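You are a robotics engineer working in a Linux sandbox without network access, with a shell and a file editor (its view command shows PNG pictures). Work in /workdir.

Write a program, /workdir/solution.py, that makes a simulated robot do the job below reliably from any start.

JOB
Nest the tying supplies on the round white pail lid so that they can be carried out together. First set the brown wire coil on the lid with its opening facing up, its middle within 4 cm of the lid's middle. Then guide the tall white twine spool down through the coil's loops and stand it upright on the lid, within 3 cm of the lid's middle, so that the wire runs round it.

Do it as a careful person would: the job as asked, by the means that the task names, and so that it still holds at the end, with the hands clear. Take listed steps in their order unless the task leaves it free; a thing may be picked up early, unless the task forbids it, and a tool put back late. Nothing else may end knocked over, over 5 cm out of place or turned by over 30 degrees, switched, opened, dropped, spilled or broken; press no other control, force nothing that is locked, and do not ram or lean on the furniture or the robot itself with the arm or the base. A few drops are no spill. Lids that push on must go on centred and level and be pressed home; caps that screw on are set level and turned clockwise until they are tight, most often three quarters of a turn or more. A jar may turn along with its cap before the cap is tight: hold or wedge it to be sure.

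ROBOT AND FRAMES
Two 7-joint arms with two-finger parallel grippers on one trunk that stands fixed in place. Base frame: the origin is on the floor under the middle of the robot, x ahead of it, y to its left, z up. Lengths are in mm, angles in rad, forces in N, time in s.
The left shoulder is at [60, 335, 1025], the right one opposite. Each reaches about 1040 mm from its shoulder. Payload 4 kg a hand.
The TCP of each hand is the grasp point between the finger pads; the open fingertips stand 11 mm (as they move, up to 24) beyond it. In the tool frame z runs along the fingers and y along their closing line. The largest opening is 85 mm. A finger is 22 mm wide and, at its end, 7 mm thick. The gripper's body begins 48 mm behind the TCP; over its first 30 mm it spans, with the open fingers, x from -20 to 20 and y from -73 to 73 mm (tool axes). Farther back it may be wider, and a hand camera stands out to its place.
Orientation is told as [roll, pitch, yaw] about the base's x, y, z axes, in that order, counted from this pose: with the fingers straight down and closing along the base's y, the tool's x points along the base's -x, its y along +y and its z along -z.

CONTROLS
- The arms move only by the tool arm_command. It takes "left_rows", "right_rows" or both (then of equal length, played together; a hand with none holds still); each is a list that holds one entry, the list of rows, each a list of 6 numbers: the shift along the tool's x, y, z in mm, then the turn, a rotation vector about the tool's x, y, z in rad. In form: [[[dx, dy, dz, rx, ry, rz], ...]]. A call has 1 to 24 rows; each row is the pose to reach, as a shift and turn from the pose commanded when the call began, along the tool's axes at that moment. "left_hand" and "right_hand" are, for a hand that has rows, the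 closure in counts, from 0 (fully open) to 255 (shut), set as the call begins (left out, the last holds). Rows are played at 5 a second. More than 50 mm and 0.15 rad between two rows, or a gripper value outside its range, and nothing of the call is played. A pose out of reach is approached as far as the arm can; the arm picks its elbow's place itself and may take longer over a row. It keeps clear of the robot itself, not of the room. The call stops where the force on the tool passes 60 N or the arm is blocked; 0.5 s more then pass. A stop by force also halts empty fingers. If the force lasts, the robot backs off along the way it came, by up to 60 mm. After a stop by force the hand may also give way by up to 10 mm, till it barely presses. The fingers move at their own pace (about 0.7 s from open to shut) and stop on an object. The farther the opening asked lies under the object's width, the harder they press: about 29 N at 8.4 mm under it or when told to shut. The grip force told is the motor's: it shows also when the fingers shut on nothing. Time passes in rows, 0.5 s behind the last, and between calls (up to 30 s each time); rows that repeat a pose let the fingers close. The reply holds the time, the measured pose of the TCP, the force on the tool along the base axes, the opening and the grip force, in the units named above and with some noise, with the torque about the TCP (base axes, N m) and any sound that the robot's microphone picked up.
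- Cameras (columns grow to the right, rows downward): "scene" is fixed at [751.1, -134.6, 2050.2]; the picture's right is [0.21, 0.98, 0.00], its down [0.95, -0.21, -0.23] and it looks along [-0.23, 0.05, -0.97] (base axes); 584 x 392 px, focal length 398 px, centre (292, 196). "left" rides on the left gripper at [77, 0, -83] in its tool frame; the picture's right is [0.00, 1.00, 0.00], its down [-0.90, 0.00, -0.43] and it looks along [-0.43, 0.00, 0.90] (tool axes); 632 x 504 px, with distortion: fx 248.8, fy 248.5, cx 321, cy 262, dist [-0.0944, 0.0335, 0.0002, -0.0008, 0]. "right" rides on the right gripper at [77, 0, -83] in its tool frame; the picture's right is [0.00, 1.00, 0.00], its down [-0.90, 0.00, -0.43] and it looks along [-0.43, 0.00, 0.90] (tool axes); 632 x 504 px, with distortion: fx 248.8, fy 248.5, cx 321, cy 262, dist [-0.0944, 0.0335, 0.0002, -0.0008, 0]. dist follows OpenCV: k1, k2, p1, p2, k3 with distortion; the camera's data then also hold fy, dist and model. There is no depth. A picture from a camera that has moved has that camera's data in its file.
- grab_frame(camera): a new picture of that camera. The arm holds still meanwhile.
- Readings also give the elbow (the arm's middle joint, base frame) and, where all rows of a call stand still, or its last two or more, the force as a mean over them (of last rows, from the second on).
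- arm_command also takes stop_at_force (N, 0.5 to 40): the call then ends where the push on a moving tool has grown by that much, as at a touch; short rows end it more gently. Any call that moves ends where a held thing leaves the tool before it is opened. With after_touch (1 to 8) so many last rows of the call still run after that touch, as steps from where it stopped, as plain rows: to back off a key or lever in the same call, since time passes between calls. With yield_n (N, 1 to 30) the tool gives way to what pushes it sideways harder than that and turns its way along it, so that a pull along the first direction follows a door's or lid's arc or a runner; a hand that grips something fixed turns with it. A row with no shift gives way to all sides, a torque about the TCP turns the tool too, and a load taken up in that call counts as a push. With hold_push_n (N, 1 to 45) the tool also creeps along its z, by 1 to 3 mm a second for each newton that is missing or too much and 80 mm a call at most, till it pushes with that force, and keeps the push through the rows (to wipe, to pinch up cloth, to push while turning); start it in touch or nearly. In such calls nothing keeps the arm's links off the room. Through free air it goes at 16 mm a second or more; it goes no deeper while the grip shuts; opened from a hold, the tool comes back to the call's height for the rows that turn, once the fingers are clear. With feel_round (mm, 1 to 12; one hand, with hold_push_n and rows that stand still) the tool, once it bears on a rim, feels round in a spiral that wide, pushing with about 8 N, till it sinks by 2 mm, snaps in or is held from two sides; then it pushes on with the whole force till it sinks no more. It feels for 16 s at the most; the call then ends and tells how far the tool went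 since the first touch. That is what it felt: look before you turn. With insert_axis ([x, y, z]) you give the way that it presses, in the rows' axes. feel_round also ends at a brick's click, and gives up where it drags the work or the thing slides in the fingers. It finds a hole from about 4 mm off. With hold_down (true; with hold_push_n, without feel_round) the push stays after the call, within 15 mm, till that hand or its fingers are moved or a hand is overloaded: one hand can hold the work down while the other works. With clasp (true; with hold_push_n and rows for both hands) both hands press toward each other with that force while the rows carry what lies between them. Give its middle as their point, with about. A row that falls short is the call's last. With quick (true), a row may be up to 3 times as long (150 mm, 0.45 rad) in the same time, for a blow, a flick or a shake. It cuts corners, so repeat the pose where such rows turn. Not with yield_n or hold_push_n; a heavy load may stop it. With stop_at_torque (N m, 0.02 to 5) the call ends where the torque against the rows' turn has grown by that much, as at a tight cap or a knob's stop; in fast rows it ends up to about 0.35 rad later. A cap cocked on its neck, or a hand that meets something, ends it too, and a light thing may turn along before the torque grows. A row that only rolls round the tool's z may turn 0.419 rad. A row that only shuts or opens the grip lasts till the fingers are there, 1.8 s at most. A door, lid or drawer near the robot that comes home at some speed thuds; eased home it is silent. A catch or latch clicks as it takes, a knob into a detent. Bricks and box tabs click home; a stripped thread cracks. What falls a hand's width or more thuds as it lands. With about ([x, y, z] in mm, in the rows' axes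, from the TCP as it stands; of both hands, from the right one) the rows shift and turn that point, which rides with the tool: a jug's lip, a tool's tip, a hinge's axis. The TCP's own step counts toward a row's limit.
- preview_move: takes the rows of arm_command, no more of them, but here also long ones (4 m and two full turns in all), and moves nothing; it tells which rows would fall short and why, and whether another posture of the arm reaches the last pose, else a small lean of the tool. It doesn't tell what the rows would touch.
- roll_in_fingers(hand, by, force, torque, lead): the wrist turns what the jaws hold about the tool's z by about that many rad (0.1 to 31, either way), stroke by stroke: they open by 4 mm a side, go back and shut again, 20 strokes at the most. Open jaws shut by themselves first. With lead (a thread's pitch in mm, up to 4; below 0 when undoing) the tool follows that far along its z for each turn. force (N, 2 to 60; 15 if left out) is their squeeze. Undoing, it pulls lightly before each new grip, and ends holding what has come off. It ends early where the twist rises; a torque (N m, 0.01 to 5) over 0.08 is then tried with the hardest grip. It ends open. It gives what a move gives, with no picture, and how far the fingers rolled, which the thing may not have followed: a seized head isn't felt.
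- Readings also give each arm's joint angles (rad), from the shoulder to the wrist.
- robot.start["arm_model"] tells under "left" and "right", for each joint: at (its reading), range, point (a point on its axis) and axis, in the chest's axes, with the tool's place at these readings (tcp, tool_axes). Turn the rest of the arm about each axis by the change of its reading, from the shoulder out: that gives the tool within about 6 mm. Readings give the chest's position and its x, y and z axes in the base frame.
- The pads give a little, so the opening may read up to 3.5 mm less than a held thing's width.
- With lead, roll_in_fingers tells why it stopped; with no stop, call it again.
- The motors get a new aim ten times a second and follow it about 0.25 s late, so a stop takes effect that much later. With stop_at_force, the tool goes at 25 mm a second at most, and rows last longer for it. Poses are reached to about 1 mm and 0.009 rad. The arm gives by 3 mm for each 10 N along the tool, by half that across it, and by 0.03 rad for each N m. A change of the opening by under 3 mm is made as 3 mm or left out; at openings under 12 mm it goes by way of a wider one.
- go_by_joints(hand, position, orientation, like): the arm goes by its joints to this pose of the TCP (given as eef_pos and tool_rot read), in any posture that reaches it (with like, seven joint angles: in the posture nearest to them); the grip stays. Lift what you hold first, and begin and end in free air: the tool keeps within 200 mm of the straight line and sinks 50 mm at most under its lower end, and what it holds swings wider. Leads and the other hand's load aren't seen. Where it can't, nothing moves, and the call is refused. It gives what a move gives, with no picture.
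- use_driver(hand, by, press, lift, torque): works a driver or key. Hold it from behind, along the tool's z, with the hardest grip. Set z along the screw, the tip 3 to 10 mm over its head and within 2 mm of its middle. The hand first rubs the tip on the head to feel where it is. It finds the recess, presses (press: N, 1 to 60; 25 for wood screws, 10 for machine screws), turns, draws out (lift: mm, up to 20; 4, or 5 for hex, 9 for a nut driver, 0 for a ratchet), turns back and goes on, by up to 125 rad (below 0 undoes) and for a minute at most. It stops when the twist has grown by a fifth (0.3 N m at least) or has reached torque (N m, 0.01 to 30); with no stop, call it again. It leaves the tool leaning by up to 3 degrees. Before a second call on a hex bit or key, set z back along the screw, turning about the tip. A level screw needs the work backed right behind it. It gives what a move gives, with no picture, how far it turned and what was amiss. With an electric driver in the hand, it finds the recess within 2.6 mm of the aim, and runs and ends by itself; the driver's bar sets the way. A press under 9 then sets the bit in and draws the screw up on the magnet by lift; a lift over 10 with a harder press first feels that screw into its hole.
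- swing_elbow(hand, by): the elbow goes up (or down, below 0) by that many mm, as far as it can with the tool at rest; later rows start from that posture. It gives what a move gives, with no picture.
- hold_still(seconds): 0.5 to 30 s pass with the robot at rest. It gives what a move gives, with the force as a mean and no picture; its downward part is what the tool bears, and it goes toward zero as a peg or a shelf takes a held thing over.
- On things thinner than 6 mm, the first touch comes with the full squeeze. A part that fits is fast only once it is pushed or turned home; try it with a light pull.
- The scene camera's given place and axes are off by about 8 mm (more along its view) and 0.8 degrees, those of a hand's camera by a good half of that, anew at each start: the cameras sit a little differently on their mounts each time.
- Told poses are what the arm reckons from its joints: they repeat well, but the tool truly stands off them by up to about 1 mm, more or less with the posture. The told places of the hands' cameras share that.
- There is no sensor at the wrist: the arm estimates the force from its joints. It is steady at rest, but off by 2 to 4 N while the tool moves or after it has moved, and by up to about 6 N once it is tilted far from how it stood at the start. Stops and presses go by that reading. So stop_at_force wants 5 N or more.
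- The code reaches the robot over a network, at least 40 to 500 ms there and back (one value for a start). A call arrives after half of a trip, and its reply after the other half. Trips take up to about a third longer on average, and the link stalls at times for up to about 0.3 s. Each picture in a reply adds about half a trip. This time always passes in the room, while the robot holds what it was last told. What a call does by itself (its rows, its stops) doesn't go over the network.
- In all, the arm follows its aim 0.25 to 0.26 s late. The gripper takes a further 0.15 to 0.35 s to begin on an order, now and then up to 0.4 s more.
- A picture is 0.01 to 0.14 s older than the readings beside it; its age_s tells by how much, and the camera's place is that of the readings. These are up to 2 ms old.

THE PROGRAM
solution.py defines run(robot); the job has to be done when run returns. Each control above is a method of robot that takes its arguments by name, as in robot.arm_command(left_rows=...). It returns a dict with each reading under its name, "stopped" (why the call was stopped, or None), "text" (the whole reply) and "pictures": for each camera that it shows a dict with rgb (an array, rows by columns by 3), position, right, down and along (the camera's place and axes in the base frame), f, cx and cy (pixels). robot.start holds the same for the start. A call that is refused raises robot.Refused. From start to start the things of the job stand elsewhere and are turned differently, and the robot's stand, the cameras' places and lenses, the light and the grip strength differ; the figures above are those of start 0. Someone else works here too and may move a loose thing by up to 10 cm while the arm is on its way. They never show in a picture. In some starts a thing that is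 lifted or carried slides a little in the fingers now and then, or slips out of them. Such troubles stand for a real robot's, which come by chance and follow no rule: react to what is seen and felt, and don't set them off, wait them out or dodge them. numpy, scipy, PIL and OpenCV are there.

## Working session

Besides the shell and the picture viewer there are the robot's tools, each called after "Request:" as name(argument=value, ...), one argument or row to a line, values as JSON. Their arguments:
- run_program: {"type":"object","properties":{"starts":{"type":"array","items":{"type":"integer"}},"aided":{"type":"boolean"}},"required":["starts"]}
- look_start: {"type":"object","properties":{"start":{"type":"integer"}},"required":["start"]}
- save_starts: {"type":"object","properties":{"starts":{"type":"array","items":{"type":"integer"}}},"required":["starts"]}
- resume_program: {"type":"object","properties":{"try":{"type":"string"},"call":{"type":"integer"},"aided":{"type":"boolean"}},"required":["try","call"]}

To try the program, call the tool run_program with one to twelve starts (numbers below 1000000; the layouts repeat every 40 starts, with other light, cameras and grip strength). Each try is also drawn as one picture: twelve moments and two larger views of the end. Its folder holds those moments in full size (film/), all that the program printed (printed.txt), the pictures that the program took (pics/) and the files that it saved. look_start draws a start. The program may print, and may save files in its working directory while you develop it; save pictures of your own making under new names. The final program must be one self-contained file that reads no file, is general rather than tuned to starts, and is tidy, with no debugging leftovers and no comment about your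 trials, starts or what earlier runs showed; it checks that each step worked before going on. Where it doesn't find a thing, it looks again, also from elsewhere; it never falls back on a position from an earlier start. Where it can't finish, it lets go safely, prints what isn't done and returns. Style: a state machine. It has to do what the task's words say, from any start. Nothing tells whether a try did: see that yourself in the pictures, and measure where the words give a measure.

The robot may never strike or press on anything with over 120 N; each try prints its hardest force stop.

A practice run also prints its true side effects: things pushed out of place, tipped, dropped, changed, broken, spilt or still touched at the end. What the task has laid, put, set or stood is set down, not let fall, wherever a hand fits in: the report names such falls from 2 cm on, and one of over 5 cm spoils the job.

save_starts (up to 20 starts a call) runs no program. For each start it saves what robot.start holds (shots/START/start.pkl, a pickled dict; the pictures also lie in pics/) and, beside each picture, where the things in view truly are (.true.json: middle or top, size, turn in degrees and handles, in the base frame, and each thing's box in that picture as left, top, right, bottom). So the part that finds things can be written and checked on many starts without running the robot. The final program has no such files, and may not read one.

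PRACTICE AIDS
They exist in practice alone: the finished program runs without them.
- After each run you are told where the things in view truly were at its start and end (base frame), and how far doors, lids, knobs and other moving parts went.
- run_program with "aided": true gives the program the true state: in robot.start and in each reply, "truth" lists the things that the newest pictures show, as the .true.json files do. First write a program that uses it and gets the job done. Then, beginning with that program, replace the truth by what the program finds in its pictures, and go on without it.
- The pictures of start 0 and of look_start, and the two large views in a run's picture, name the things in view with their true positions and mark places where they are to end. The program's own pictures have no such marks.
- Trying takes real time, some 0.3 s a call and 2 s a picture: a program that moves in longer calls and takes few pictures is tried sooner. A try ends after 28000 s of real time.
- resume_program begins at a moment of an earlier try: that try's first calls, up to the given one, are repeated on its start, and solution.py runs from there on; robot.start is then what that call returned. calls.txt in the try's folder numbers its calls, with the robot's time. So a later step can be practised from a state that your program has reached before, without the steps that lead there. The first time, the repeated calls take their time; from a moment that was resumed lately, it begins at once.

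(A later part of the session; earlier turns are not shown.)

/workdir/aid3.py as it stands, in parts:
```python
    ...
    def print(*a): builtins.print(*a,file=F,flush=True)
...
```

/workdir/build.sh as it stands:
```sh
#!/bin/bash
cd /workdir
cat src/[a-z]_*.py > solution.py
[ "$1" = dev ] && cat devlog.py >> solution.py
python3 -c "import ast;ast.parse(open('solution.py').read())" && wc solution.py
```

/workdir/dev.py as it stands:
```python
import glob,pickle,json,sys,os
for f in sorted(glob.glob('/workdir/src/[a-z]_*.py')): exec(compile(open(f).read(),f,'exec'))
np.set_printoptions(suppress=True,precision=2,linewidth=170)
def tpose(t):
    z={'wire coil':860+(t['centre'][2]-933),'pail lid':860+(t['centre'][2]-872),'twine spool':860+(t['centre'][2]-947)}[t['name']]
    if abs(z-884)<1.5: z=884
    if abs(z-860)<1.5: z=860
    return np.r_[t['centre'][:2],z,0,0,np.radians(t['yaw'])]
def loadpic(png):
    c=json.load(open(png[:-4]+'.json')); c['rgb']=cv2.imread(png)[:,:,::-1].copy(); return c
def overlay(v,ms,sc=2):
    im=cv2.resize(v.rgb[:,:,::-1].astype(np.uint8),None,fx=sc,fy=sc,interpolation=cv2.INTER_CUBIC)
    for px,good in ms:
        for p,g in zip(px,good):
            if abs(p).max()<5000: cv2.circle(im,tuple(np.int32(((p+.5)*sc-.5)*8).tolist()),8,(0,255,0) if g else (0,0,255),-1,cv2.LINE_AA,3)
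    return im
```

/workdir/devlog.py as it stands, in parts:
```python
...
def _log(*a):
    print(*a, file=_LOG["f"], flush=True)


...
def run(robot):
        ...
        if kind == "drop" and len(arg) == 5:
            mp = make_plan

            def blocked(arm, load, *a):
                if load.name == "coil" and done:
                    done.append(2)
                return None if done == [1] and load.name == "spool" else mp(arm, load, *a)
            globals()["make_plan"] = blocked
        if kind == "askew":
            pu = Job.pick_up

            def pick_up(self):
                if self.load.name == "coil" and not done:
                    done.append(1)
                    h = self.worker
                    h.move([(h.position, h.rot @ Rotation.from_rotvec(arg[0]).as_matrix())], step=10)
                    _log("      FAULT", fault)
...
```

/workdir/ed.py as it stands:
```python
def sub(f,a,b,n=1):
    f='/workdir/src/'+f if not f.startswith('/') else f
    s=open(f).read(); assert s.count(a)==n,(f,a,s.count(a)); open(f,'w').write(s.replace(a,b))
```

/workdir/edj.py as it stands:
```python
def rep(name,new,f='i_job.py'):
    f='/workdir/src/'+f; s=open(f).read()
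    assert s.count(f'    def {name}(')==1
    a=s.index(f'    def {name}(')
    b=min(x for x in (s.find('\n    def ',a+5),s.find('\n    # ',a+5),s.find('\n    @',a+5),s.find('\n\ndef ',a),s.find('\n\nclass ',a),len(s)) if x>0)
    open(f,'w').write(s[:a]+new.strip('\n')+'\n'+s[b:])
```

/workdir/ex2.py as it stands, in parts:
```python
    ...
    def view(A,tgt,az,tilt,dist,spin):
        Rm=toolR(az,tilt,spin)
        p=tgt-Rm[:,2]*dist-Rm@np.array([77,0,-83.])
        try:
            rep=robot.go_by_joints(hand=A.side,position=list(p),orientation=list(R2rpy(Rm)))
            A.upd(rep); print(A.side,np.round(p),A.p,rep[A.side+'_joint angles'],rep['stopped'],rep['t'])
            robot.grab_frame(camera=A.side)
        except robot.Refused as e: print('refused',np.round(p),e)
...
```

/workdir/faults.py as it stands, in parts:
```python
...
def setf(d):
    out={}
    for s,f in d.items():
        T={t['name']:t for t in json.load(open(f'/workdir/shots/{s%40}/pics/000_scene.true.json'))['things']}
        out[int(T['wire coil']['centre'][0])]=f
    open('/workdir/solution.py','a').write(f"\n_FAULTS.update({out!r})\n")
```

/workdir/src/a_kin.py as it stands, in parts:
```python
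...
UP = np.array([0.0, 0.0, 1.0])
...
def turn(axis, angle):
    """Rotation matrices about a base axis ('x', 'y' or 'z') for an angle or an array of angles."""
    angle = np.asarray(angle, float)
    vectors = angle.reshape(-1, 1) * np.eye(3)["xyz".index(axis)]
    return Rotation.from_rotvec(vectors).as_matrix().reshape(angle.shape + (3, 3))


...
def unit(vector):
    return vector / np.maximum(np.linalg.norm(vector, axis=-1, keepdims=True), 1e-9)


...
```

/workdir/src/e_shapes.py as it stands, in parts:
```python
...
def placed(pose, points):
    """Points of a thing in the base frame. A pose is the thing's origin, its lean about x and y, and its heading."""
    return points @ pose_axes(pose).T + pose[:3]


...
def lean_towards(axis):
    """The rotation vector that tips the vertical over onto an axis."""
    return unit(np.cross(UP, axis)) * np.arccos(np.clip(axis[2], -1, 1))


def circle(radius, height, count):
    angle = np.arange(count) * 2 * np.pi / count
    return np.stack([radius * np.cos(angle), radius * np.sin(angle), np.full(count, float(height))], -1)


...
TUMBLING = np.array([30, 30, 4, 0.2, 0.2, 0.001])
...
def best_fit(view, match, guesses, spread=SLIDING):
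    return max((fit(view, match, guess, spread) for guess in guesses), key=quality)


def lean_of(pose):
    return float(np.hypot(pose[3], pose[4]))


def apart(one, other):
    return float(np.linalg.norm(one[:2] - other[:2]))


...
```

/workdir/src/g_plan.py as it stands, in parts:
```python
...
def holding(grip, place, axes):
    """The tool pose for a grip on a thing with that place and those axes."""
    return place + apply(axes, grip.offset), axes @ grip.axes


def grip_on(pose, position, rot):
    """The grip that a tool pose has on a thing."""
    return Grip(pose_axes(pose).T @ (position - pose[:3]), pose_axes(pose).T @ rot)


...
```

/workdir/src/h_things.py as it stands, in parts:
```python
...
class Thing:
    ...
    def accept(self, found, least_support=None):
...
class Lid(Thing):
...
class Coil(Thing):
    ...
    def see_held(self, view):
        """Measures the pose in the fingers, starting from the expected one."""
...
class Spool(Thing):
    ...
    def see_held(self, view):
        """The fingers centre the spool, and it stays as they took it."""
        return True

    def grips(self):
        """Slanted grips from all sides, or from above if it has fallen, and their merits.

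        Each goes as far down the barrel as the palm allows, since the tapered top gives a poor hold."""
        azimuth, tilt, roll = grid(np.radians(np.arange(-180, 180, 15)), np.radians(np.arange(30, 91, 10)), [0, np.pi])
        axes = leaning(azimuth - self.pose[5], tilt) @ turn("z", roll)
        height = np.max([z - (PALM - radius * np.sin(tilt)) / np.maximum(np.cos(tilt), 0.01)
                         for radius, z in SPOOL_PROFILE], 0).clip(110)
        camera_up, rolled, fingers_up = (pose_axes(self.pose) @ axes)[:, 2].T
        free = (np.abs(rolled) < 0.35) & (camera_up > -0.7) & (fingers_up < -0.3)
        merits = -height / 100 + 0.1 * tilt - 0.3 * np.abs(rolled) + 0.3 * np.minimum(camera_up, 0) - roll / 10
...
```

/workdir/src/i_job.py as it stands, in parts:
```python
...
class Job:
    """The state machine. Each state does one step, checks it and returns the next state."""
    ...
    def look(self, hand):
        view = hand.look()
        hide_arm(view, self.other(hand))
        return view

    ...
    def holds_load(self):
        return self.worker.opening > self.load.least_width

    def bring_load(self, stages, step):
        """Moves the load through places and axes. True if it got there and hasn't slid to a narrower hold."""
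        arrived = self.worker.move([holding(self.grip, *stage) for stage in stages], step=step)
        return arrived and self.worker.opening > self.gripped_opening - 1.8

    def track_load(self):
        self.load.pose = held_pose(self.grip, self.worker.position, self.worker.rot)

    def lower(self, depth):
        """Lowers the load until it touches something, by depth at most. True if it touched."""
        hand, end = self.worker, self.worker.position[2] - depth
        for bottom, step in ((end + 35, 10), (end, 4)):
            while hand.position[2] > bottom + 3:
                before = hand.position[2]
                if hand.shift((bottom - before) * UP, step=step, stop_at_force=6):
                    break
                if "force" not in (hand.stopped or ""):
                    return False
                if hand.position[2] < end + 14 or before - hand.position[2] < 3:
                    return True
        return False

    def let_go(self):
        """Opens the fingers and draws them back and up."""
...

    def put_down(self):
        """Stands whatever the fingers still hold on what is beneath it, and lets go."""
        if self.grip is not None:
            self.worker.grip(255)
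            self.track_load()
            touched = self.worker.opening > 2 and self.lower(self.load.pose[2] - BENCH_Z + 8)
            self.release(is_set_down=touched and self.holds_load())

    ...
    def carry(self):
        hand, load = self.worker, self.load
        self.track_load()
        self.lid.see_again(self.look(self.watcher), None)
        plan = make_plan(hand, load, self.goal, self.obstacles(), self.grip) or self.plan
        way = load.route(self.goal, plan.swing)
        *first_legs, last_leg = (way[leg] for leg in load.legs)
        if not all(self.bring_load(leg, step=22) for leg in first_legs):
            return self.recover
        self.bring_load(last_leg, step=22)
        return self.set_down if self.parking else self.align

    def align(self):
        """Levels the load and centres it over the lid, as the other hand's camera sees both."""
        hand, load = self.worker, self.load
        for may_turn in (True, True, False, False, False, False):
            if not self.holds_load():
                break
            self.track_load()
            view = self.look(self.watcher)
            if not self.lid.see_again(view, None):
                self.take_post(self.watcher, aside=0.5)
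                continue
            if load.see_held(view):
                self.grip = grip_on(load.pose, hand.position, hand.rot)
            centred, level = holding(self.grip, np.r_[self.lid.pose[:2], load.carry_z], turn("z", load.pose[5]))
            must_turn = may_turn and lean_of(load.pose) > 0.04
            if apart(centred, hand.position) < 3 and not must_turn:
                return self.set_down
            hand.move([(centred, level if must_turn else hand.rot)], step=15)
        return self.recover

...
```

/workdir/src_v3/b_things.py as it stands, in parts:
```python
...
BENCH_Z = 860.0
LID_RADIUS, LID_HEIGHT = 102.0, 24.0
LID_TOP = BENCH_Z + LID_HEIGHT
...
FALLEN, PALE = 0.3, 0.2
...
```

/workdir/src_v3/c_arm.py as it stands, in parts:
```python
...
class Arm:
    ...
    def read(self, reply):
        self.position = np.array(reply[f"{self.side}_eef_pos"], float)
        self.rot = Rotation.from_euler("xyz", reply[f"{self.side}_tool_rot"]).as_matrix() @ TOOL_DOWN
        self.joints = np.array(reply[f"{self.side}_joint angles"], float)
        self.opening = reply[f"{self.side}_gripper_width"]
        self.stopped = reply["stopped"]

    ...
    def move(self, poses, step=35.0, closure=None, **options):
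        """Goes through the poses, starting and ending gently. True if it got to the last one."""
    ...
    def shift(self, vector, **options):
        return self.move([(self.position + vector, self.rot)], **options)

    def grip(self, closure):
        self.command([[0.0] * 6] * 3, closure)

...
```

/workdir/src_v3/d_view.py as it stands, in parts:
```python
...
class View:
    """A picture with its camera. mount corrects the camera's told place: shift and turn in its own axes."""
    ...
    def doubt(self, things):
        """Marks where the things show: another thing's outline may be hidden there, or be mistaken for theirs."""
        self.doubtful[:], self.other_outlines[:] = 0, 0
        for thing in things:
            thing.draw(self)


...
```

View /workdir/a.png

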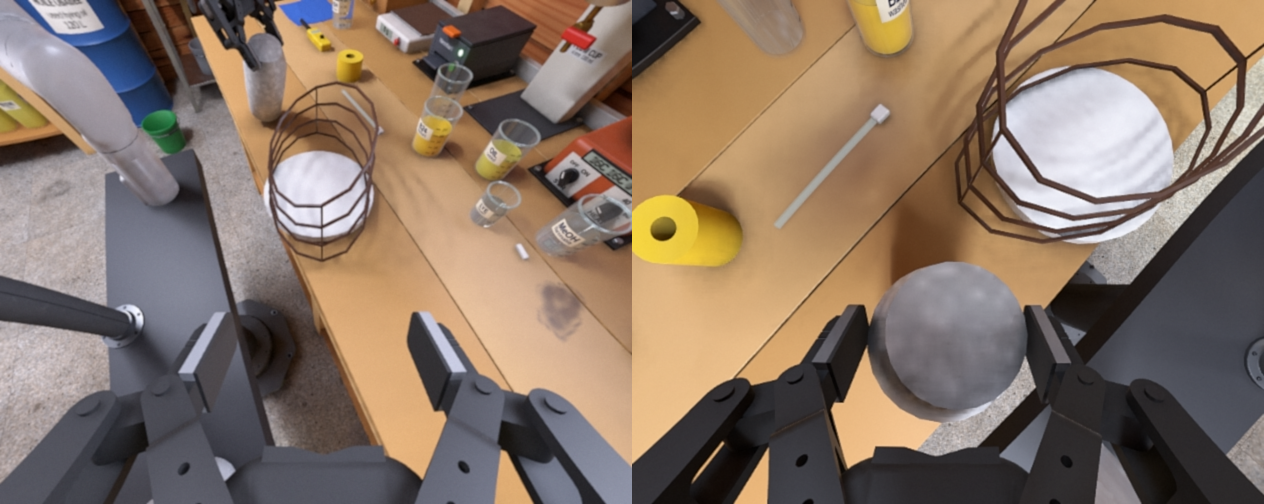

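```bash
cd /workdir && cp -r src src_v4 && cat > /tmp/e.py <<'E'
exec(open('ed.py').read()); exec(open('edj.py').read())
sub('h_things.py','''        """The fingers centre the spool, and it stays as they took it."""
        return True
''','''        """The fingers centre the spool, and it stays as they took it."""
        return True

    def see_propped(self, view, held_at):
        """Finds its foot on the bench while the fingers hold its top, and takes the lean from these two places."""
        def standing_at(foot):
            return np.r_[foot, lean_towards(unit(held_at - foot))[:2], self.pose[5]]

        view.doubt(self.covers)
        feet = np.r_[held_at[:2], BENCH_Z] + np.r_[circle(0, 0, 1), circle(30, 3.5, 8), circle(60, 7, 14)]
        found = best_fit(view, match_spool, [standing_at(foot) for foot in feet], TUMBLING)
        return self.accept(found._replace(pose=standing_at(found.pose[:3])), self.confirming_support)
''')
rep('put_down','''
    def straighten_spool(self):
        """A spool that has slid down to the bench may have been dragged aslant. This turns it up about its foot."""
        hand, spool = self.worker, self.spool
        for _ in range(2):
            if not spool.see_propped(self.look(self.watcher), hand.position) or lean_of(spool.pose) < 0.1:
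                return
            self.grip = grip_on(spool.pose, hand.position, hand.rot)
            upright = holding(self.grip, np.r_[spool.pose[:2], BENCH_Z + 2], turn("z", spool.pose[5]))
            hand.move([upright], step=10, stop_at_force=20)
            self.track_load()

    def put_down(self):
        """Stands whatever the fingers still hold on what is beneath it, and lets go."""
        if self.grip is None:
            return
        self.worker.grip(255)
        self.track_load()
        pose = self.load.pose
        is_set_down = self.worker.opening > 2 and self.lower(pose[2] - BENCH_Z + 8) and self.holds_load()
        if is_set_down and self.load is self.spool and lean_of(pose) < FALLEN and self.ground(pose) == BENCH_Z:
            self.straighten_spool()
        self.release(is_set_down)
''')
rep('release','''
    def ground(self, pose):
        return LID_TOP if apart(pose, self.lid.pose) < LID_RADIUS else BENCH_Z

    def release(self, is_set_down):
        """Lets go of the load, and notes where it should now stand."""
        pose = self.load.pose
        self.load.pose, self.load.is_set_down = np.r_[pose[:2], self.ground(pose), 0, 0, pose[5]], is_set_down
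        self.let_go()
''')
sub('i_job.py','''        """Levels the load and centres it over the lid, as the other hand's camera sees both."""
        hand, load = self.worker, self.load
''','''        """Levels the load and centres it over the lid, as the other hand's camera sees both.

        The load now hides part of the lid, so the lid's earlier place holds unless it is seen to have moved."""
        hand, load, earlier = self.worker, self.load, self.lid.pose
''')
sub('i_job.py','''                continue
            if load.see_held(view):''','''                continue
            if apart(self.lid.pose, earlier) < 10:
                self.lid.pose = earlier
            earlier = self.lid.pose
            if load.see_held(view):''')
sub('/workdir/devlog.py','''        if kind == "askew":''','''        if kind == "drag":
            ca = Job.carry

            def carry(self):
                if self.load.name == "spool" and not done:
                    done.append(1)
                    h = self.worker
                    h.shift(-27 * UP); h.grip(0); h.shift(27 * UP); h.grip(255)
                    _log("      FAULT", fault)
                return ca(self)
            Job.carry = carry
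        if kind == "askew":''')
E
python3 /tmp/e.py; awk 'length>120' src/*.py; cat > t24.py <<'E'
exec(open('dev.py').read())
r=[r for r in pickle.load(open('runs/027_start176/tr.pkl','rb')) if r['n']==41][0]; P=r['poses']
pic=pickle.load(open('runs/029_start176/held.pkl','rb'))[0]['pictures']['right']
v=View(pic,r['mount']); v.usable[:55]=0
L,C=Lid(),Coil(); S=Spool(C); S.covers=[L,C]; L.pose,C.pose,S.pose=P['lid'],P['coil'],P['spool']
S.accept=lambda f,*a:print(f,np.degrees(lean_of(f.pose)),placed(f.pose,87.5*UP))
S.see_propped(v,np.array([390,289.9,1019.4]))
E
python3 t24.py; ./build.sh dev; python3 -c "
from faults import setf; setf({s:('drag',) for s in (16,24,28,7)})"
```

```text
Fit(pose=array([371.4 , 341.18, 870.35,   0.33,   0.12,  -0.01]), agreement=np.float64(0.8387096774193549), support=np.int64(52)) 20.10242164888697 [381.66 312.91 952.52]
 1514  8484 71225 solution.py
```

Request:
run_program(
  starts=[16,144,28,7],
  aided=true,
)

```text
start 16: the program ran to its end; ended at 236 s after 81 calls; force stops 0; side effects: none; picture: runs/030_start16/film.png
truly, at the start (base frame, mm): wire coil middle [498.0, -236.0, 933.0], turned -109.0 degrees; pail lid middle [403.0, 66.0, 872.0], turned 98.0 degrees; twine spool middle [380.0, 465.0, 947.0], turned -122.0 degrees; glass stirring rod middle [595.0, 274.0, 864.0], turned -176.0 degrees; tag roll middle [633.0, 428.0, 885.0], turned -178.0 degrees; lye beaker middle [675.0, -91.0, 895.0], turned -88.0 degrees; fuel beaker middle [677.0, 110.0, 908.0], turned -88.0 degrees; catch beaker middle [773.0, 204.0, 908.0], turned -88.0 degrees; magnetic stir bar middle [699.0, -180.0, 864.0], turned -98.0 degrees; acidity meter switch middle [625.0, 606.0, 886.0], slid to -0.0 (shut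 0.0, open 12.0); oil beaker middle [771.0, 3.0, 908.0], turned -88.0 degrees
truly, at the end (base frame, mm): wire coil middle [402.0, 70.0, 956.0], turned -110.0 degrees; pail lid middle [403.0, 66.0, 872.0], turned 98.0 degrees; twine spool middle [401.0, 63.0, 971.0], turned -123.0 degrees; glass stirring rod middle [595.0, 274.0, 864.0], turned -176.0 degrees; tag roll middle [633.0, 428.0, 885.0], turned -178.0 degrees
truly, parts that move: acidity meter switch slides from 0 (shut) to 12 (open) mm: -0 at the start, -0 to -0 on the way, -0 at the end; stirrer hotplate heat dial turns from 0 (shut) to 140 (open) degrees: 0 at the start, 0 to 0 on the way, 0 at the end
Done: the coil lies on the lid and the spool stands inside it.

start 144: the program ran to its end; ended at 221 s after 76 calls; force stops 0; side effects: none; picture: runs/030_start144/film.png
truly, at the start (base frame, mm): wire coil middle [481.0, -183.0, 933.0], turned -83.0 degrees; pail lid middle [414.0, 135.0, 872.0], turned -87.0 degrees; twine spool middle [455.0, 593.0, 947.0], turned 164.0 degrees; tag roll middle [621.0, 492.0, 885.0], turned -175.0 degrees; glass stirring rod middle [589.0, 337.0, 864.0], turned -173.0 degrees; acidity meter switch middle [605.0, 670.0, 886.0], slid to -0.0 (shut 0.0, open 12.0); lye beaker middle [685.0, -24.0, 895.0], turned -85.0 degrees; fuel beaker middle [678.0, 176.0, 908.0], turned -85.0 degrees; acidity meter middle [599.0, 740.0, 871.0], turned -175.0 degrees; catch beaker middle [770.0, 275.0, 908.0], turned -85.0 degrees; magnetic stir bar middle [713.0, -112.0, 864.0], turned -95.0 degrees; oil beaker middle [777.0, 74.0, 908.0], turned -85.0 degrees
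truly, at the end (base frame, mm): wire coil middle [413.0, 136.0, 956.0], turned -83.0 degrees; pail lid middle [414.0, 135.0, 872.0], turned -87.0 degrees; twine spool middle [414.0, 132.0, 971.0], turned 164.0 degrees; glass stirring rod middle [589.0, 337.0, 864.0], turned -173.0 degrees; tag roll middle [621.0, 492.0, 885.0], turned -175.0 degrees
truly, parts that move: acidity meter switch slides from 0 (shut) to 12 (open) mm: -0 at the start, -0 to -0 on the way, -0 at the end; bench scale tare key slides from 0 (shut) to 5 (open) mm: -0 at the start, -0 to -0 on the way, -0 at the end; label printer print key slides from 0 (shut) to 5 (open) mm: -0 at the start, -0 to -0 on the way, -0 at the end
Done: the coil lies on the lid and the spool stands inside it.

start 28: the program ran to its end; ended at 462 s after 181 calls; force stops 0; side effects: none; picture: runs/030_start28/film.png
truly, at the start (base frame, mm): wire coil middle [488.0, -416.0, 933.0], turned 95.0 degrees; pail lid middle [492.0, -110.0, 872.0], turned 78.0 degrees; twine spool middle [541.0, 501.0, 947.0], turned -61.0 degrees; glass stirring rod middle [634.0, 328.0, 864.0], turned -176.0 degrees; fuel beaker middle [715.0, 164.0, 908.0], turned -88.0 degrees; lye beaker middle [713.0, -37.0, 895.0], turned -88.0 degrees; magnetic stir bar middle [736.0, -126.0, 864.0], turned -98.0 degrees; oil beaker middle [809.0, 57.0, 908.0], turned -88.0 degrees; catch beaker middle [811.0, 258.0, 908.0], turned -88.0 degrees; methanol beaker middle [806.0, -133.0, 908.0], turned -88.0 degrees; tag roll middle [673.0, 482.0, 885.0], turned -178.0 degrees
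truly, at the end (base frame, mm): wire coil middle [491.0, -108.0, 956.0], turned 67.0 degrees; pail lid middle [492.0, -110.0, 872.0], turned 77.0 degrees; twine spool middle [493.0, -111.0, 971.0], turned -143.0 degrees; glass stirring rod middle [634.0, 328.0, 864.0], turned -176.0 degrees; fuel beaker middle [715.0, 164.0, 908.0], turned -88.0 degrees
truly, parts that move: acidity meter switch slides from 0 (shut) to 12 (open) mm: -0 at the start, -0 to -0 on the way, -0 at the end; tube spinner switch turns from 0 (shut) to 70 (open) degrees: 0 at the start, 0 to 0 on the way, 0 at the end; stirrer hotplate heat dial turns from 0 (shut) to 140 (open) degrees: 0 at the start, 0 to 0 on the way, 0 at the end; stirrer hotplate stir switch turns from 0 (shut) to 70 (open) degrees: 0 at the start, 0 to 0 on the way, 0 at the end; bench scale tare key slides from 0 (shut) to 5 (open) mm: -0 at the start, -0 to -0 on the way, -0 at the end; label printer print key slides from 0 (shut) to 5 (open) mm: -0 at the start, -0 to -0 on the way, -0 at the end; flow cup cock turns from 0 (shut) to 90 (open) degrees: -0 at the start, -0 to -0 on the way, -0 at the end; burette stopcock turns from 0 (shut) to 90 (open) degrees: -0 at the start, -0 to -0 on the way, -0 at the end
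Done: the coil lies on the lid and the spool stands inside it.

start 7: the program ran to its end; ended at 191 s after 79 calls; force stops 0; side effects: none; picture: runs/030_start7/film.png
truly, at the start (base frame, mm): wire coil middle [460.0, -533.0, 933.0], turned 23.0 degrees; pail lid middle [403.0, -38.0, 872.0], turned 163.0 degrees; twine spool middle [375.0, 289.0, 947.0], turned 98.0 degrees; glass stirring rod middle [582.0, 199.0, 864.0], turned 180.0 degrees; fuel beaker middle [649.0, 29.0, 908.0], turned -92.0 degrees; catch beaker middle [753.0, 114.0, 908.0], turned -92.0 degrees; lye beaker middle [631.0, -170.0, 895.0], turned -92.0 degrees; tag roll middle [633.0, 350.0, 885.0], turned 178.0 degrees; oil beaker middle [734.0, -85.0, 908.0], turned -92.0 degrees; magnetic stir bar middle [647.0, -261.0, 864.0], turned -102.0 degrees; methanol beaker middle [716.0, -274.0, 908.0], turned -92.0 degrees; flow cup cock middle [880.0, 3.0, 1028.0], turned to -0.0 degrees (shut 0.0, open 90.0)
truly, at the end (base frame, mm): wire coil middle [406.0, -37.0, 957.0], turned 83.0 degrees; pail lid middle [403.0, -38.0, 872.0], turned 163.0 degrees; twine spool middle [399.0, -42.0, 971.0], turned 69.0 degrees; glass stirring rod middle [582.0, 199.0, 864.0], turned 180.0 degrees; tag roll middle [633.0, 350.0, 885.0], turned 178.0 degrees; lye beaker middle [631.0, -170.0, 895.0], turned -92.0 degrees; magnetic stir bar middle [647.0, -261.0, 864.0], turned -102.0 degrees
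truly, parts that move: flow cup cock turns from 0 (shut) to 90 (open) degrees: -0 at the start, -0 to -0 on the way, -0 at the end; tube spinner switch turns from 0 (shut) to 70 (open) degrees: 0 at the start, 0 to 0 on the way, 0 at the end; stirrer hotplate stir switch turns from 0 (shut) to 70 (open) degrees: 0 at the start, 0 to 0 on the way, 0 at the end; stirrer hotplate heat dial turns from 0 (shut) to 140 (open) degrees: 0 at the start, 0 to 0 on the way, 0 at the end; label printer print key slides from 0 (shut) to 5 (open) mm: -0 at the start, -0 to -0 on the way, -0 at the end; acidity meter switch slides from 0 (shut) to 12 (open) mm: -0 at the start, -0 to -0 on the way, -0 at the end
Done: the coil lies on the lid and the spool stands inside it.
```

```bash
cd /workdir; for s in 16 144 28 7; do echo == $s; grep -A22 FAULT runs/030_start$s/log.txt | grep -v "see lid\|plan\|FAULT\|CARRY\|see coil" | sed -E 's/(coil|lid):\[[^]]*\] y-?[0-9]+ t[0-9]+ ?//g; s/ +/ /g' | cut -c1-105; done
```

```text
== 16
 #45 look right spool:[380. 466. 948.] y-123 t0
 #46 arm_c left t146 [ 388.1 294.6 1020.5] w 75.6 F [ 0.7 2.7 -2. ] 
RECOVER spool left
 #47 arm_c left t148 [ 388.4 295.1 1020.5] w 75.6 F [ 0.8 2.9 -2.1] 
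 #48 arm_c left t149 [ 388.7 295.1 1019.4] w 75.6 F [-0.5 1.4 -3.6] stopped in row 3 (left hand): the for
 #49 look right spool:[374. 311. 949.] y-123 t23
 see spool (348,334,871 l21 h-0) a0.86 s59 
 #50 arm_c left t154 [ 347.7 334.7 1022.4] w 75.6 F [0.9 1.3 3.8] 
 #51 look right spool:[352. 332. 948.] y-122 t3
 see spool (348,324,867 l4 h0) a0.93 s66 
 #52 arm_c left t158 [ 347.6 334.7 1022.4] w 85.1 F [0. 0.6 0.4] 
 #53 arm_c left t160 [ 281. 399.6 1096.8] w 85.1 F [ 1. 0.3 -1.7] 
 #54 arm_c left t161 [ 273.4 373.5 1150. ] w 85.1 F [ 0.2 2.1 -0.8] 
CHECK spool left
 #55 go_by left t164 [ 292.5 344.9 1125.1] w 85.1 F [ 0. 1.6 -1.2] 
 #56 look right spool:[350. 336. 948.] y-122 t0
 #57 look right spool:[350. 336. 948.] y-122 t0
== 144
 #44 look right spool:[456. 592. 948.] y164 t0
 #45 arm_c left t148 [ 433. 360.1 1019.5] w 76.4 F [-1. -0.7 1.7] 
RECOVER spool left
 #46 arm_c left t149 [ 433.1 360.1 1020. ] w 76.4 F [-1. -0.7 1.8] 
 #47 arm_c left t151 [ 433.3 360.3 1019.3] w 76.4 F [-1.1 -1.3 1.5] stopped in row 3 (left hand): the for
 #48 look right spool:[435. 360. 948.] y164 t0
 see spool (435,355,864 l2 h-0) a1.00 s68 
 #49 arm_c left t154 [ 433.3 360.4 1019.4] w 85.2 F [-0.6 -1.3 1. ] 
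 #50 arm_c left t156 [ 375.6 376.5 1123.2] w 85.2 F [-1. -1.2 1.5] 
CHECK spool left
 #51 go_by left t161 [ 304.7 413.7 1125.8] w 85.2 F [-0.2 -0.1 1. ] 
 #52 look right spool:[435. 360. 948.] y164 t0
 #53 look right spool:[435. 360. 948.] y164 t0
 see spool (437,363,860 l0 h0) a0.97 s83 
 #54 look left spool:[435. 360. 948.] y164 t0
 see spool (435,360,860 l0 h0) a0.83 s62 
== 28
 #44 look right spool:[541. 501. 948.] y-61 t0
 #45 arm_c left t112 [ 509.4 114.6 1013.4] w 78.7 F [-0.2 -1.2 0.2] 
 #46 arm_c left t114 [ 508.7 114.7 1196.2] w 78.7 F [ 0.1 -1.9 -3. ] 
 #47 arm_c left t118 [ 492.1 -111.1 1194.9] w 78.7 F [ 0. 0.2 -2.2] 
ALIGN spool left
 #48 look right spool:[ 501. -96. 1131.] y-137 t20
SET_DOWN spool left
 #49 arm_c left t125 [ 492.2 -110.6 1037.8] w 78.7 F [ 0.1 -0.1 -1.6] 
 #50 arm_c left t126 [ 491.8 -111.7 1036.8] w 78.7 F [ 0.4 -0.1 -0.5] stopped in row 4 (left hand): the f
 #51 arm_c left t128 [ 492.3 -110.7 1037. ] w 85.1 F [ 0.1 -0.2 -0.4] 
 #52 arm_c left t130 [ 545.3 -20.6 1096.9] w 85.1 F [-1.4 -1.6 -1. ] 
 #53 arm_c left t131 [ 518.4 -16.2 1150.2] w 85.1 F [ 0.9 -0.7 -0.8] 
CHECK spool left
 #54 go_by left t135 [ 382.8 169.4 1126.1] w 85.1 F [ 0.9 -3.6 0.9] 
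 #55 look right spool:[ 497. -149. 924.] y-176 t87
 #56 look right spool:[ 497. -149. 924.] y-176 t87
== 7
 #44 look right spool:[376. 290. 948.] y98 t0
 #45 arm_c left t118 [ 384.1 185.1 1019. ] w 75.7 F [ 0.9 1.1 -0.6] 
RECOVER spool left
 #46 arm_c left t119 [ 384.1 185.1 1019. ] w 75.7 F [ 0.8 1.1 -0.6] 
 #47 arm_c left t120 [ 385.4 185.2 1018.8] w 75.7 F [ 1.1 0.4 -0.4] stopped in row 3 (left hand): the for
 #48 look right spool:[379. 207. 948.] y97 t23
 see spool (366,233,868 l19 h-0) a0.93 s57 
 #49 arm_c left t125 [ 365. 232.9 1022.6] w 75.7 F [ 1.3 -0.1 4.3] 
 #50 look right spool:[368. 233. 949.] y99 t5
 see spool (366,234,864 l1 h-0) a0.94 s66 
 #51 arm_c left t129 [ 364.7 232.3 1021.7] w 84.8 F [ 1. 0.9 -0.3] 
 #52 arm_c left t132 [ 338.2 318. 1099.8] w 84.8 F [ 1.1 1.2 -0.2] 
 #53 arm_c left t133 [ 319.4 299.6 1150.7] w 84.8 F [ 1.5 2.1 -0.4] 
CHECK spool left
 #54 go_by left t135 [ 292.2 237. 1125.7] w 84.8 F [1.1 2.6 0.2] 
 #55 look right spool:[370. 241. 948.] y99 t0
 #56 look right spool:[370. 241. 948.] y99 t0
```

```bash
cd /workdir && cat > /tmp/e.py <<'E'
exec(open('ed.py').read()); exec(open('edj.py').read())
sub('i_job.py','''    def lower(self, depth):''','''    def hangs_free(self):
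        """False if a load that is carried low has slid down to the bench, as a short dip tells."""
        self.track_load()
        return self.load.pose[2] > BENCH_Z + 35 or self.worker.shift(-15 * UP, step=4, stop_at_force=6)

    def lower(self, depth):''')
sub('i_job.py','''        if not all(self.bring_load(leg, step=22) for leg in first_legs):''','''        if not all(self.bring_load(leg, step=22) and self.hangs_free() for leg in first_legs):''')
rep('put_down','''
    def release(self, is_set_down):
        """Lets go of the load, and notes where it should now stand."""
        load = self.load
        base = LID_TOP if apart(load.pose, self.lid.pose) < LID_RADIUS else BENCH_Z
        if is_set_down and load is self.spool and base == BENCH_Z and lean_of(load.pose) < FALLEN:
            self.straighten_spool()
        load.pose, load.is_set_down = np.r_[load.pose[:2], base, 0, 0, load.pose[5]], is_set_down
        self.let_go()

    def put_down(self):
        """Stands whatever the fingers still hold on what is beneath it, and lets go."""
        if self.grip is not None:
            self.worker.grip(255)
            self.track_load()
            touched = self.worker.opening > 2 and self.lower(self.load.pose[2] - BENCH_Z + 8)
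            self.release(is_set_down=touched and self.holds_load())
''')
s=open('src/i_job.py').read(); a=s.index('    def ground(self'); b=s.index('    def straighten_spool'); open('src/i_job.py','w').write(s[:a]+s[b:])
E
python3 /tmp/e.py; awk 'length>120' src/*.py; sed -n '/def track_load/,/# States/p' src/i_job.py | grep "def "; ./build.sh dev; python3 -c "
from faults import setf; setf({s:('drag',) for s in (28,3,10)})"
```

```text
    def track_load(self):
    def hangs_free(self):
    def lower(self, depth):
    def let_go(self):
    def straighten_spool(self):
    def release(self, is_set_down):
    def put_down(self):
 1515  8515 71434 solution.py
```

Request:
run_program(
  starts=[28,3,10],
  aided=true,
)

```text
start 28: the program ran to its end; ended at 186 s after 83 calls; force stops 0; side effects: none; picture: runs/031_start28/film.png
truly, at the start (base frame, mm): wire coil middle [488.0, -416.0, 933.0], turned 95.0 degrees; pail lid middle [492.0, -110.0, 872.0], turned 78.0 degrees; twine spool middle [541.0, 501.0, 947.0], turned -61.0 degrees; glass stirring rod middle [634.0, 328.0, 864.0], turned -176.0 degrees; fuel beaker middle [715.0, 164.0, 908.0], turned -88.0 degrees; lye beaker middle [713.0, -37.0, 895.0], turned -88.0 degrees; magnetic stir bar middle [736.0, -126.0, 864.0], turned -98.0 degrees; oil beaker middle [809.0, 57.0, 908.0], turned -88.0 degrees; catch beaker middle [811.0, 258.0, 908.0], turned -88.0 degrees; methanol beaker middle [806.0, -133.0, 908.0], turned -88.0 degrees; tag roll middle [673.0, 482.0, 885.0], turned -178.0 degrees
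truly, at the end (base frame, mm): wire coil middle [492.0, -109.0, 956.0], turned 96.0 degrees; pail lid middle [492.0, -110.0, 872.0], turned 78.0 degrees; twine spool middle [490.0, -113.0, 971.0], turned -145.0 degrees; glass stirring rod middle [634.0, 328.0, 864.0], turned -176.0 degrees; fuel beaker middle [715.0, 164.0, 908.0], turned -88.0 degrees
truly, parts that move: acidity meter switch slides from 0 (shut) to 12 (open) mm: -0 at the start, -0 to -0 on the way, -0 at the end; tube spinner switch turns from 0 (shut) to 70 (open) degrees: 0 at the start, 0 to 0 on the way, 0 at the end; stirrer hotplate heat dial turns from 0 (shut) to 140 (open) degrees: 0 at the start, 0 to 0 on the way, 0 at the end; stirrer hotplate stir switch turns from 0 (shut) to 70 (open) degrees: 0 at the start, 0 to 0 on the way, 0 at the end; bench scale tare key slides from 0 (shut) to 5 (open) mm: -0 at the start, -0 to -0 on the way, -0 at the end; label printer print key slides from 0 (shut) to 5 (open) mm: -0 at the start, -0 to -0 on the way, -0 at the end; flow cup cock turns from 0 (shut) to 90 (open) degrees: -0 at the start, -0 to -0 on the way, -0 at the end
Done: the coil lies on the lid and the spool stands inside it.

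start 3: the program ran to its end; ended at 215 s after 88 calls; force stops 0; side effects: none; picture: runs/031_start3/film.png
truly, at the start (base frame, mm): wire coil middle [738.0, -463.0, 933.0], turned -55.0 degrees; pail lid middle [711.0, 45.0, 872.0], turned -159.0 degrees; twine spool middle [636.0, 476.0, 947.0], turned -113.0 degrees
truly, at the end (base frame, mm): wire coil middle [711.0, 48.0, 957.0], turned -72.0 degrees; pail lid middle [711.0, 45.0, 872.0], turned -159.0 degrees; twine spool middle [712.0, 46.0, 971.0], turned -144.0 degrees; glass stirring rod middle [820.0, 308.0, 864.0], turned -176.0 degrees; tag roll middle [859.0, 463.0, 885.0], turned -178.0 degrees; fuel beaker middle [903.0, 144.0, 908.0], turned -88.0 degrees; lye beaker middle [901.0, -56.0, 895.0], turned -88.0 degrees; magnetic stir bar middle [925.0, -145.0, 864.0], turned -98.0 degrees
truly, parts that move: label printer print key slides from 0 (shut) to 5 (open) mm: -0 at the start, -0 to -0 on the way, -0 at the end; acidity meter switch slides from 0 (shut) to 12 (open) mm: -0 at the start, -0 to -0 on the way, -0 at the end; bench scale tare key slides from 0 (shut) to 5 (open) mm: -0 at the start, -0 to -0 on the way, -0 at the end; stirrer hotplate stir switch turns from 0 (shut) to 70 (open) degrees: 0 at the start, 0 to 0 on the way, 0 at the end; flow cup cock turns from 0 (shut) to 90 (open) degrees: -0 at the start, -0 to -0 on the way, -0 at the end; stirrer hotplate heat dial turns from 0 (shut) to 140 (open) degrees: 0 at the start, 0 to 0 on the way, 0 at the end
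Done: the coil lies on the lid and the spool stands inside it.

start 10: the program ran to its end; ended at 214 s after 99 calls; force stops 0; side effects: none; picture: runs/031_start10/film.png
truly, at the start (base frame, mm): wire coil middle [525.0, -434.0, 933.0], turned 108.0 degrees; pail lid middle [396.0, 38.0, 872.0], turned -17.0 degrees; twine spool middle [492.0, 462.0, 947.0], turned -3.0 degrees; glass stirring rod middle [565.0, 261.0, 864.0], turned -176.0 degrees; fuel beaker middle [645.0, 96.0, 908.0], turned -88.0 degrees; lye beaker middle [640.0, -104.0, 895.0], turned -88.0 degrees; magnetic stir bar middle [663.0, -194.0, 864.0], turned -98.0 degrees; tag roll middle [605.0, 415.0, 885.0], turned -178.0 degrees; methanol beaker middle [733.0, -202.0, 908.0], turned -88.0 degrees; catch beaker middle [742.0, 189.0, 908.0], turned -88.0 degrees; oil beaker middle [738.0, -11.0, 908.0], turned -88.0 degrees
truly, at the end (base frame, mm): wire coil middle [396.0, 41.0, 957.0], turned 108.0 degrees; pail lid middle [396.0, 38.0, 872.0], turned -17.0 degrees; twine spool middle [395.0, 34.0, 971.0], turned -23.0 degrees; glass stirring rod middle [565.0, 261.0, 864.0], turned -176.0 degrees; tag roll middle [605.0, 415.0, 885.0], turned -178.0 degrees; lye beaker middle [640.0, -104.0, 895.0], turned -88.0 degrees
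truly, parts that move: acidity meter switch slides from 0 (shut) to 12 (open) mm: -0 at the start, -0 to -0 on the way, -0 at the end; stirrer hotplate heat dial turns from 0 (shut) to 140 (open) degrees: 0 at the start, 0 to 0 on the way, 0 at the end; tube spinner switch turns from 0 (shut) to 70 (open) degrees: 0 at the start, 0 to 0 on the way, 0 at the end; stirrer hotplate stir switch turns from 0 (shut) to 70 (open) degrees: 0 at the start, 0 to 0 on the way, 0 at the end; flow cup cock turns from 0 (shut) to 90 (open) degrees: -0 at the start, -0 to -0 on the way, -0 at the end; label printer print key slides from 0 (shut) to 5 (open) mm: -0 at the start, -0 to -0 on the way, -0 at the end; bench scale tare key slides from 0 (shut) to 5 (open) mm: -0 at the start, -0 to -0 on the way, -0 at the end
Done: the coil lies on the lid and the spool stands inside it.
```

```bash
cd /workdir && for s in 28 3 10; do echo == $s; sed -n '/FAULT/,$p' runs/031_start$s/log.txt | awk '/^(CARRY|RECOVER|ALIGN)|FAULT/{p=1} /^(CHECK|SET_DOWN)/{p=0} p' | grep -v "see lid\|plan\|FAULT\|see coil\|w 8[45]" | sed -E 's/(coil|lid):\[[^]]*\] y-?[0-9]+ t[0-9]+ ?//g; s/F \[[^]]*\]//; s/ +/ /g; s/arm_c left t[0-9]+//' | cut -c1-62; done
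```

```text
== 28
 #44 look right spool:[541. 501. 948.] y-61 t0
 #45  [ 509.5 114. 1012.2] w 78.7 
 #46  [ 509.4 113.6 1011.1] w 78.7 stopped in row 3 (left hand
RECOVER spool left
 #47  [ 509.6 114.1 1011.3] w 78.7 
 #48  [ 509.9 113.7 1010.9] w 78.7 stopped in row 3 (left hand
 #49 look right spool:[508. 134. 948.] y-100 t24
 see spool (500,165,873 l21 h-37) a0.86 s49 
 #50  [ 500.3 165.6 1014.8] w 78.7 
 #51 look right spool:[502. 164. 949.] y-99 t5
 see spool (500,162,868 l1 h-38) a0.98 s56 
CARRY spool left
 #70 look right spool:[503. 172. 975.] y-100 t0
 #71  [ 500.7 117.4 1014.3] w 79.2 
 #72  [500.8 118.1 999.4] w 79.2 
 #73  [ 499.6 117. 1196.3] w 79.2 
 #74  [ 491.9 -111.2 1196. ] w 79.2 
ALIGN spool left
 #75 look right spool:[ 490. -113. 1156.] y-145 t0
== 3
 #48 look right spool:[637. 476. 948.] y-113 t0
 #49  [ 671.1 268.5 1000.8] w 79.2 
 #50  [ 671.8 269.5 1000.6] w 79.2 stopped in row 3 (left hand
RECOVER spool left
 #51  [ 671.7 269.5 1000.6] w 79.2 
 #52  [ 671.6 269.7 1000.6] w 79.2 stopped in row 3 (left hand
 #53 look right spool:[674. 272. 948.] y-143 t1
 see spool (671,254,864 l7 h-30) a1.00 s56 
 #54  [ 670.8 253.4 1001.5] w 79.2 
 #55 look right spool:[674. 262. 949.] y-143 t7
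 see spool (672,269,863 l6 h-30) a1.00 s59 
 #56  [ 671.7 268.9 1000.8] w 79.2 
CARRY spool left
 #74 look right spool:[674. 273. 976.] y-143 t0
 #75  [ 670.8 269. 1001.2] w 79.6 
 #76  [670.7 269.4 986.4] w 79.6 
 #77  [ 670.8 268.7 1182.9] w 79.6 
 #78  [ 709.8 42.2 1181.8] w 79.6 
ALIGN spool left
 #79 look right spool:[ 713. 45. 1156.] y-144 t1
== 10
 #42 look right spool:[491. 462. 948.] y-1 t0
 #43  [ 445.8 260.5 1014.3] w 76.5 
RECOVER spool left
 #44  [ 445.8 260.5 1014.3] w 76.5 
 #45  [ 445.7 260.1 1014.2] w 76.5 stopped in row 3 (left hand
 #46 look right spool:[445. 282. 950.] y-26 t16
 see spool (446,297,871 l15 h-30) a0.96 s48 
 #47  [ 446.3 298.3 1016.2] w 76.5 
 #48 look right spool:[445. 303. 948.] y-26 t3
 see spool (447,302,869 l1 h-30) a0.98 s53 
CARRY spool left
 #66 look right spool:[449. 308. 975.] y-21 t0
 #67  [ 439. 263.1 1020.8] w 75.5 
RECOVER spool left
 #68  [ 439.1 263.2 1020.8] w 75.5 
 #69  [ 438.9 263.2 1020.8] w 75.5 stopped in row 3 (left hand
 #70 look right spool:[439. 262. 948.] y-22 t1
 see spool (436,254,867 l4 h-0) a0.95 s61 
CARRY spool left
 #87 look right spool:[439. 263. 976.] y-22 t0
 #88  [ 437.8 262.6 1020.5] w 80.0 
 #89  [ 437.6 262.9 1005. ] w 80.0 
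 #90  [ 438.1 262.6 1201.6] w 80.0 
 #91  [ 394. 35.2 1201.5] w 80.0 
ALIGN spool left
 #92 look right spool:[ 395. 33. 1157.] y-22 t0
```

```bash
cd /workdir && sed -i 's/lean_of(spool.pose) < 0.1:/lean_of(spool.pose) < 0.13:/' src/i_job.py && ./build.sh && awk 'length>120' solution.py; grep -nE "open\(|pickle|truth|_log|print\(|import " solution.py; grep -niE "#.*(start [0-9]|trial|run[s ]|earlier run)" solution.py; python3 -m pyflakes solution.py 2>&1 | head; cp solution.py final_v5.py
```

```text
 1354  7886 65174 solution.py
8:from collections import Counter, namedtuple
10:import numpy as np
11:import cv2
12:from scipy import ndimage
13:from scipy.spatial.transform import Rotation
1334:        print("Done: the coil lies on the lid and the spool stands inside it.")
1348:        print(f"Not done: {undone}the spool does not stand inside the coil; {self.trouble}.")
python3.13: No module named pyflakes
```

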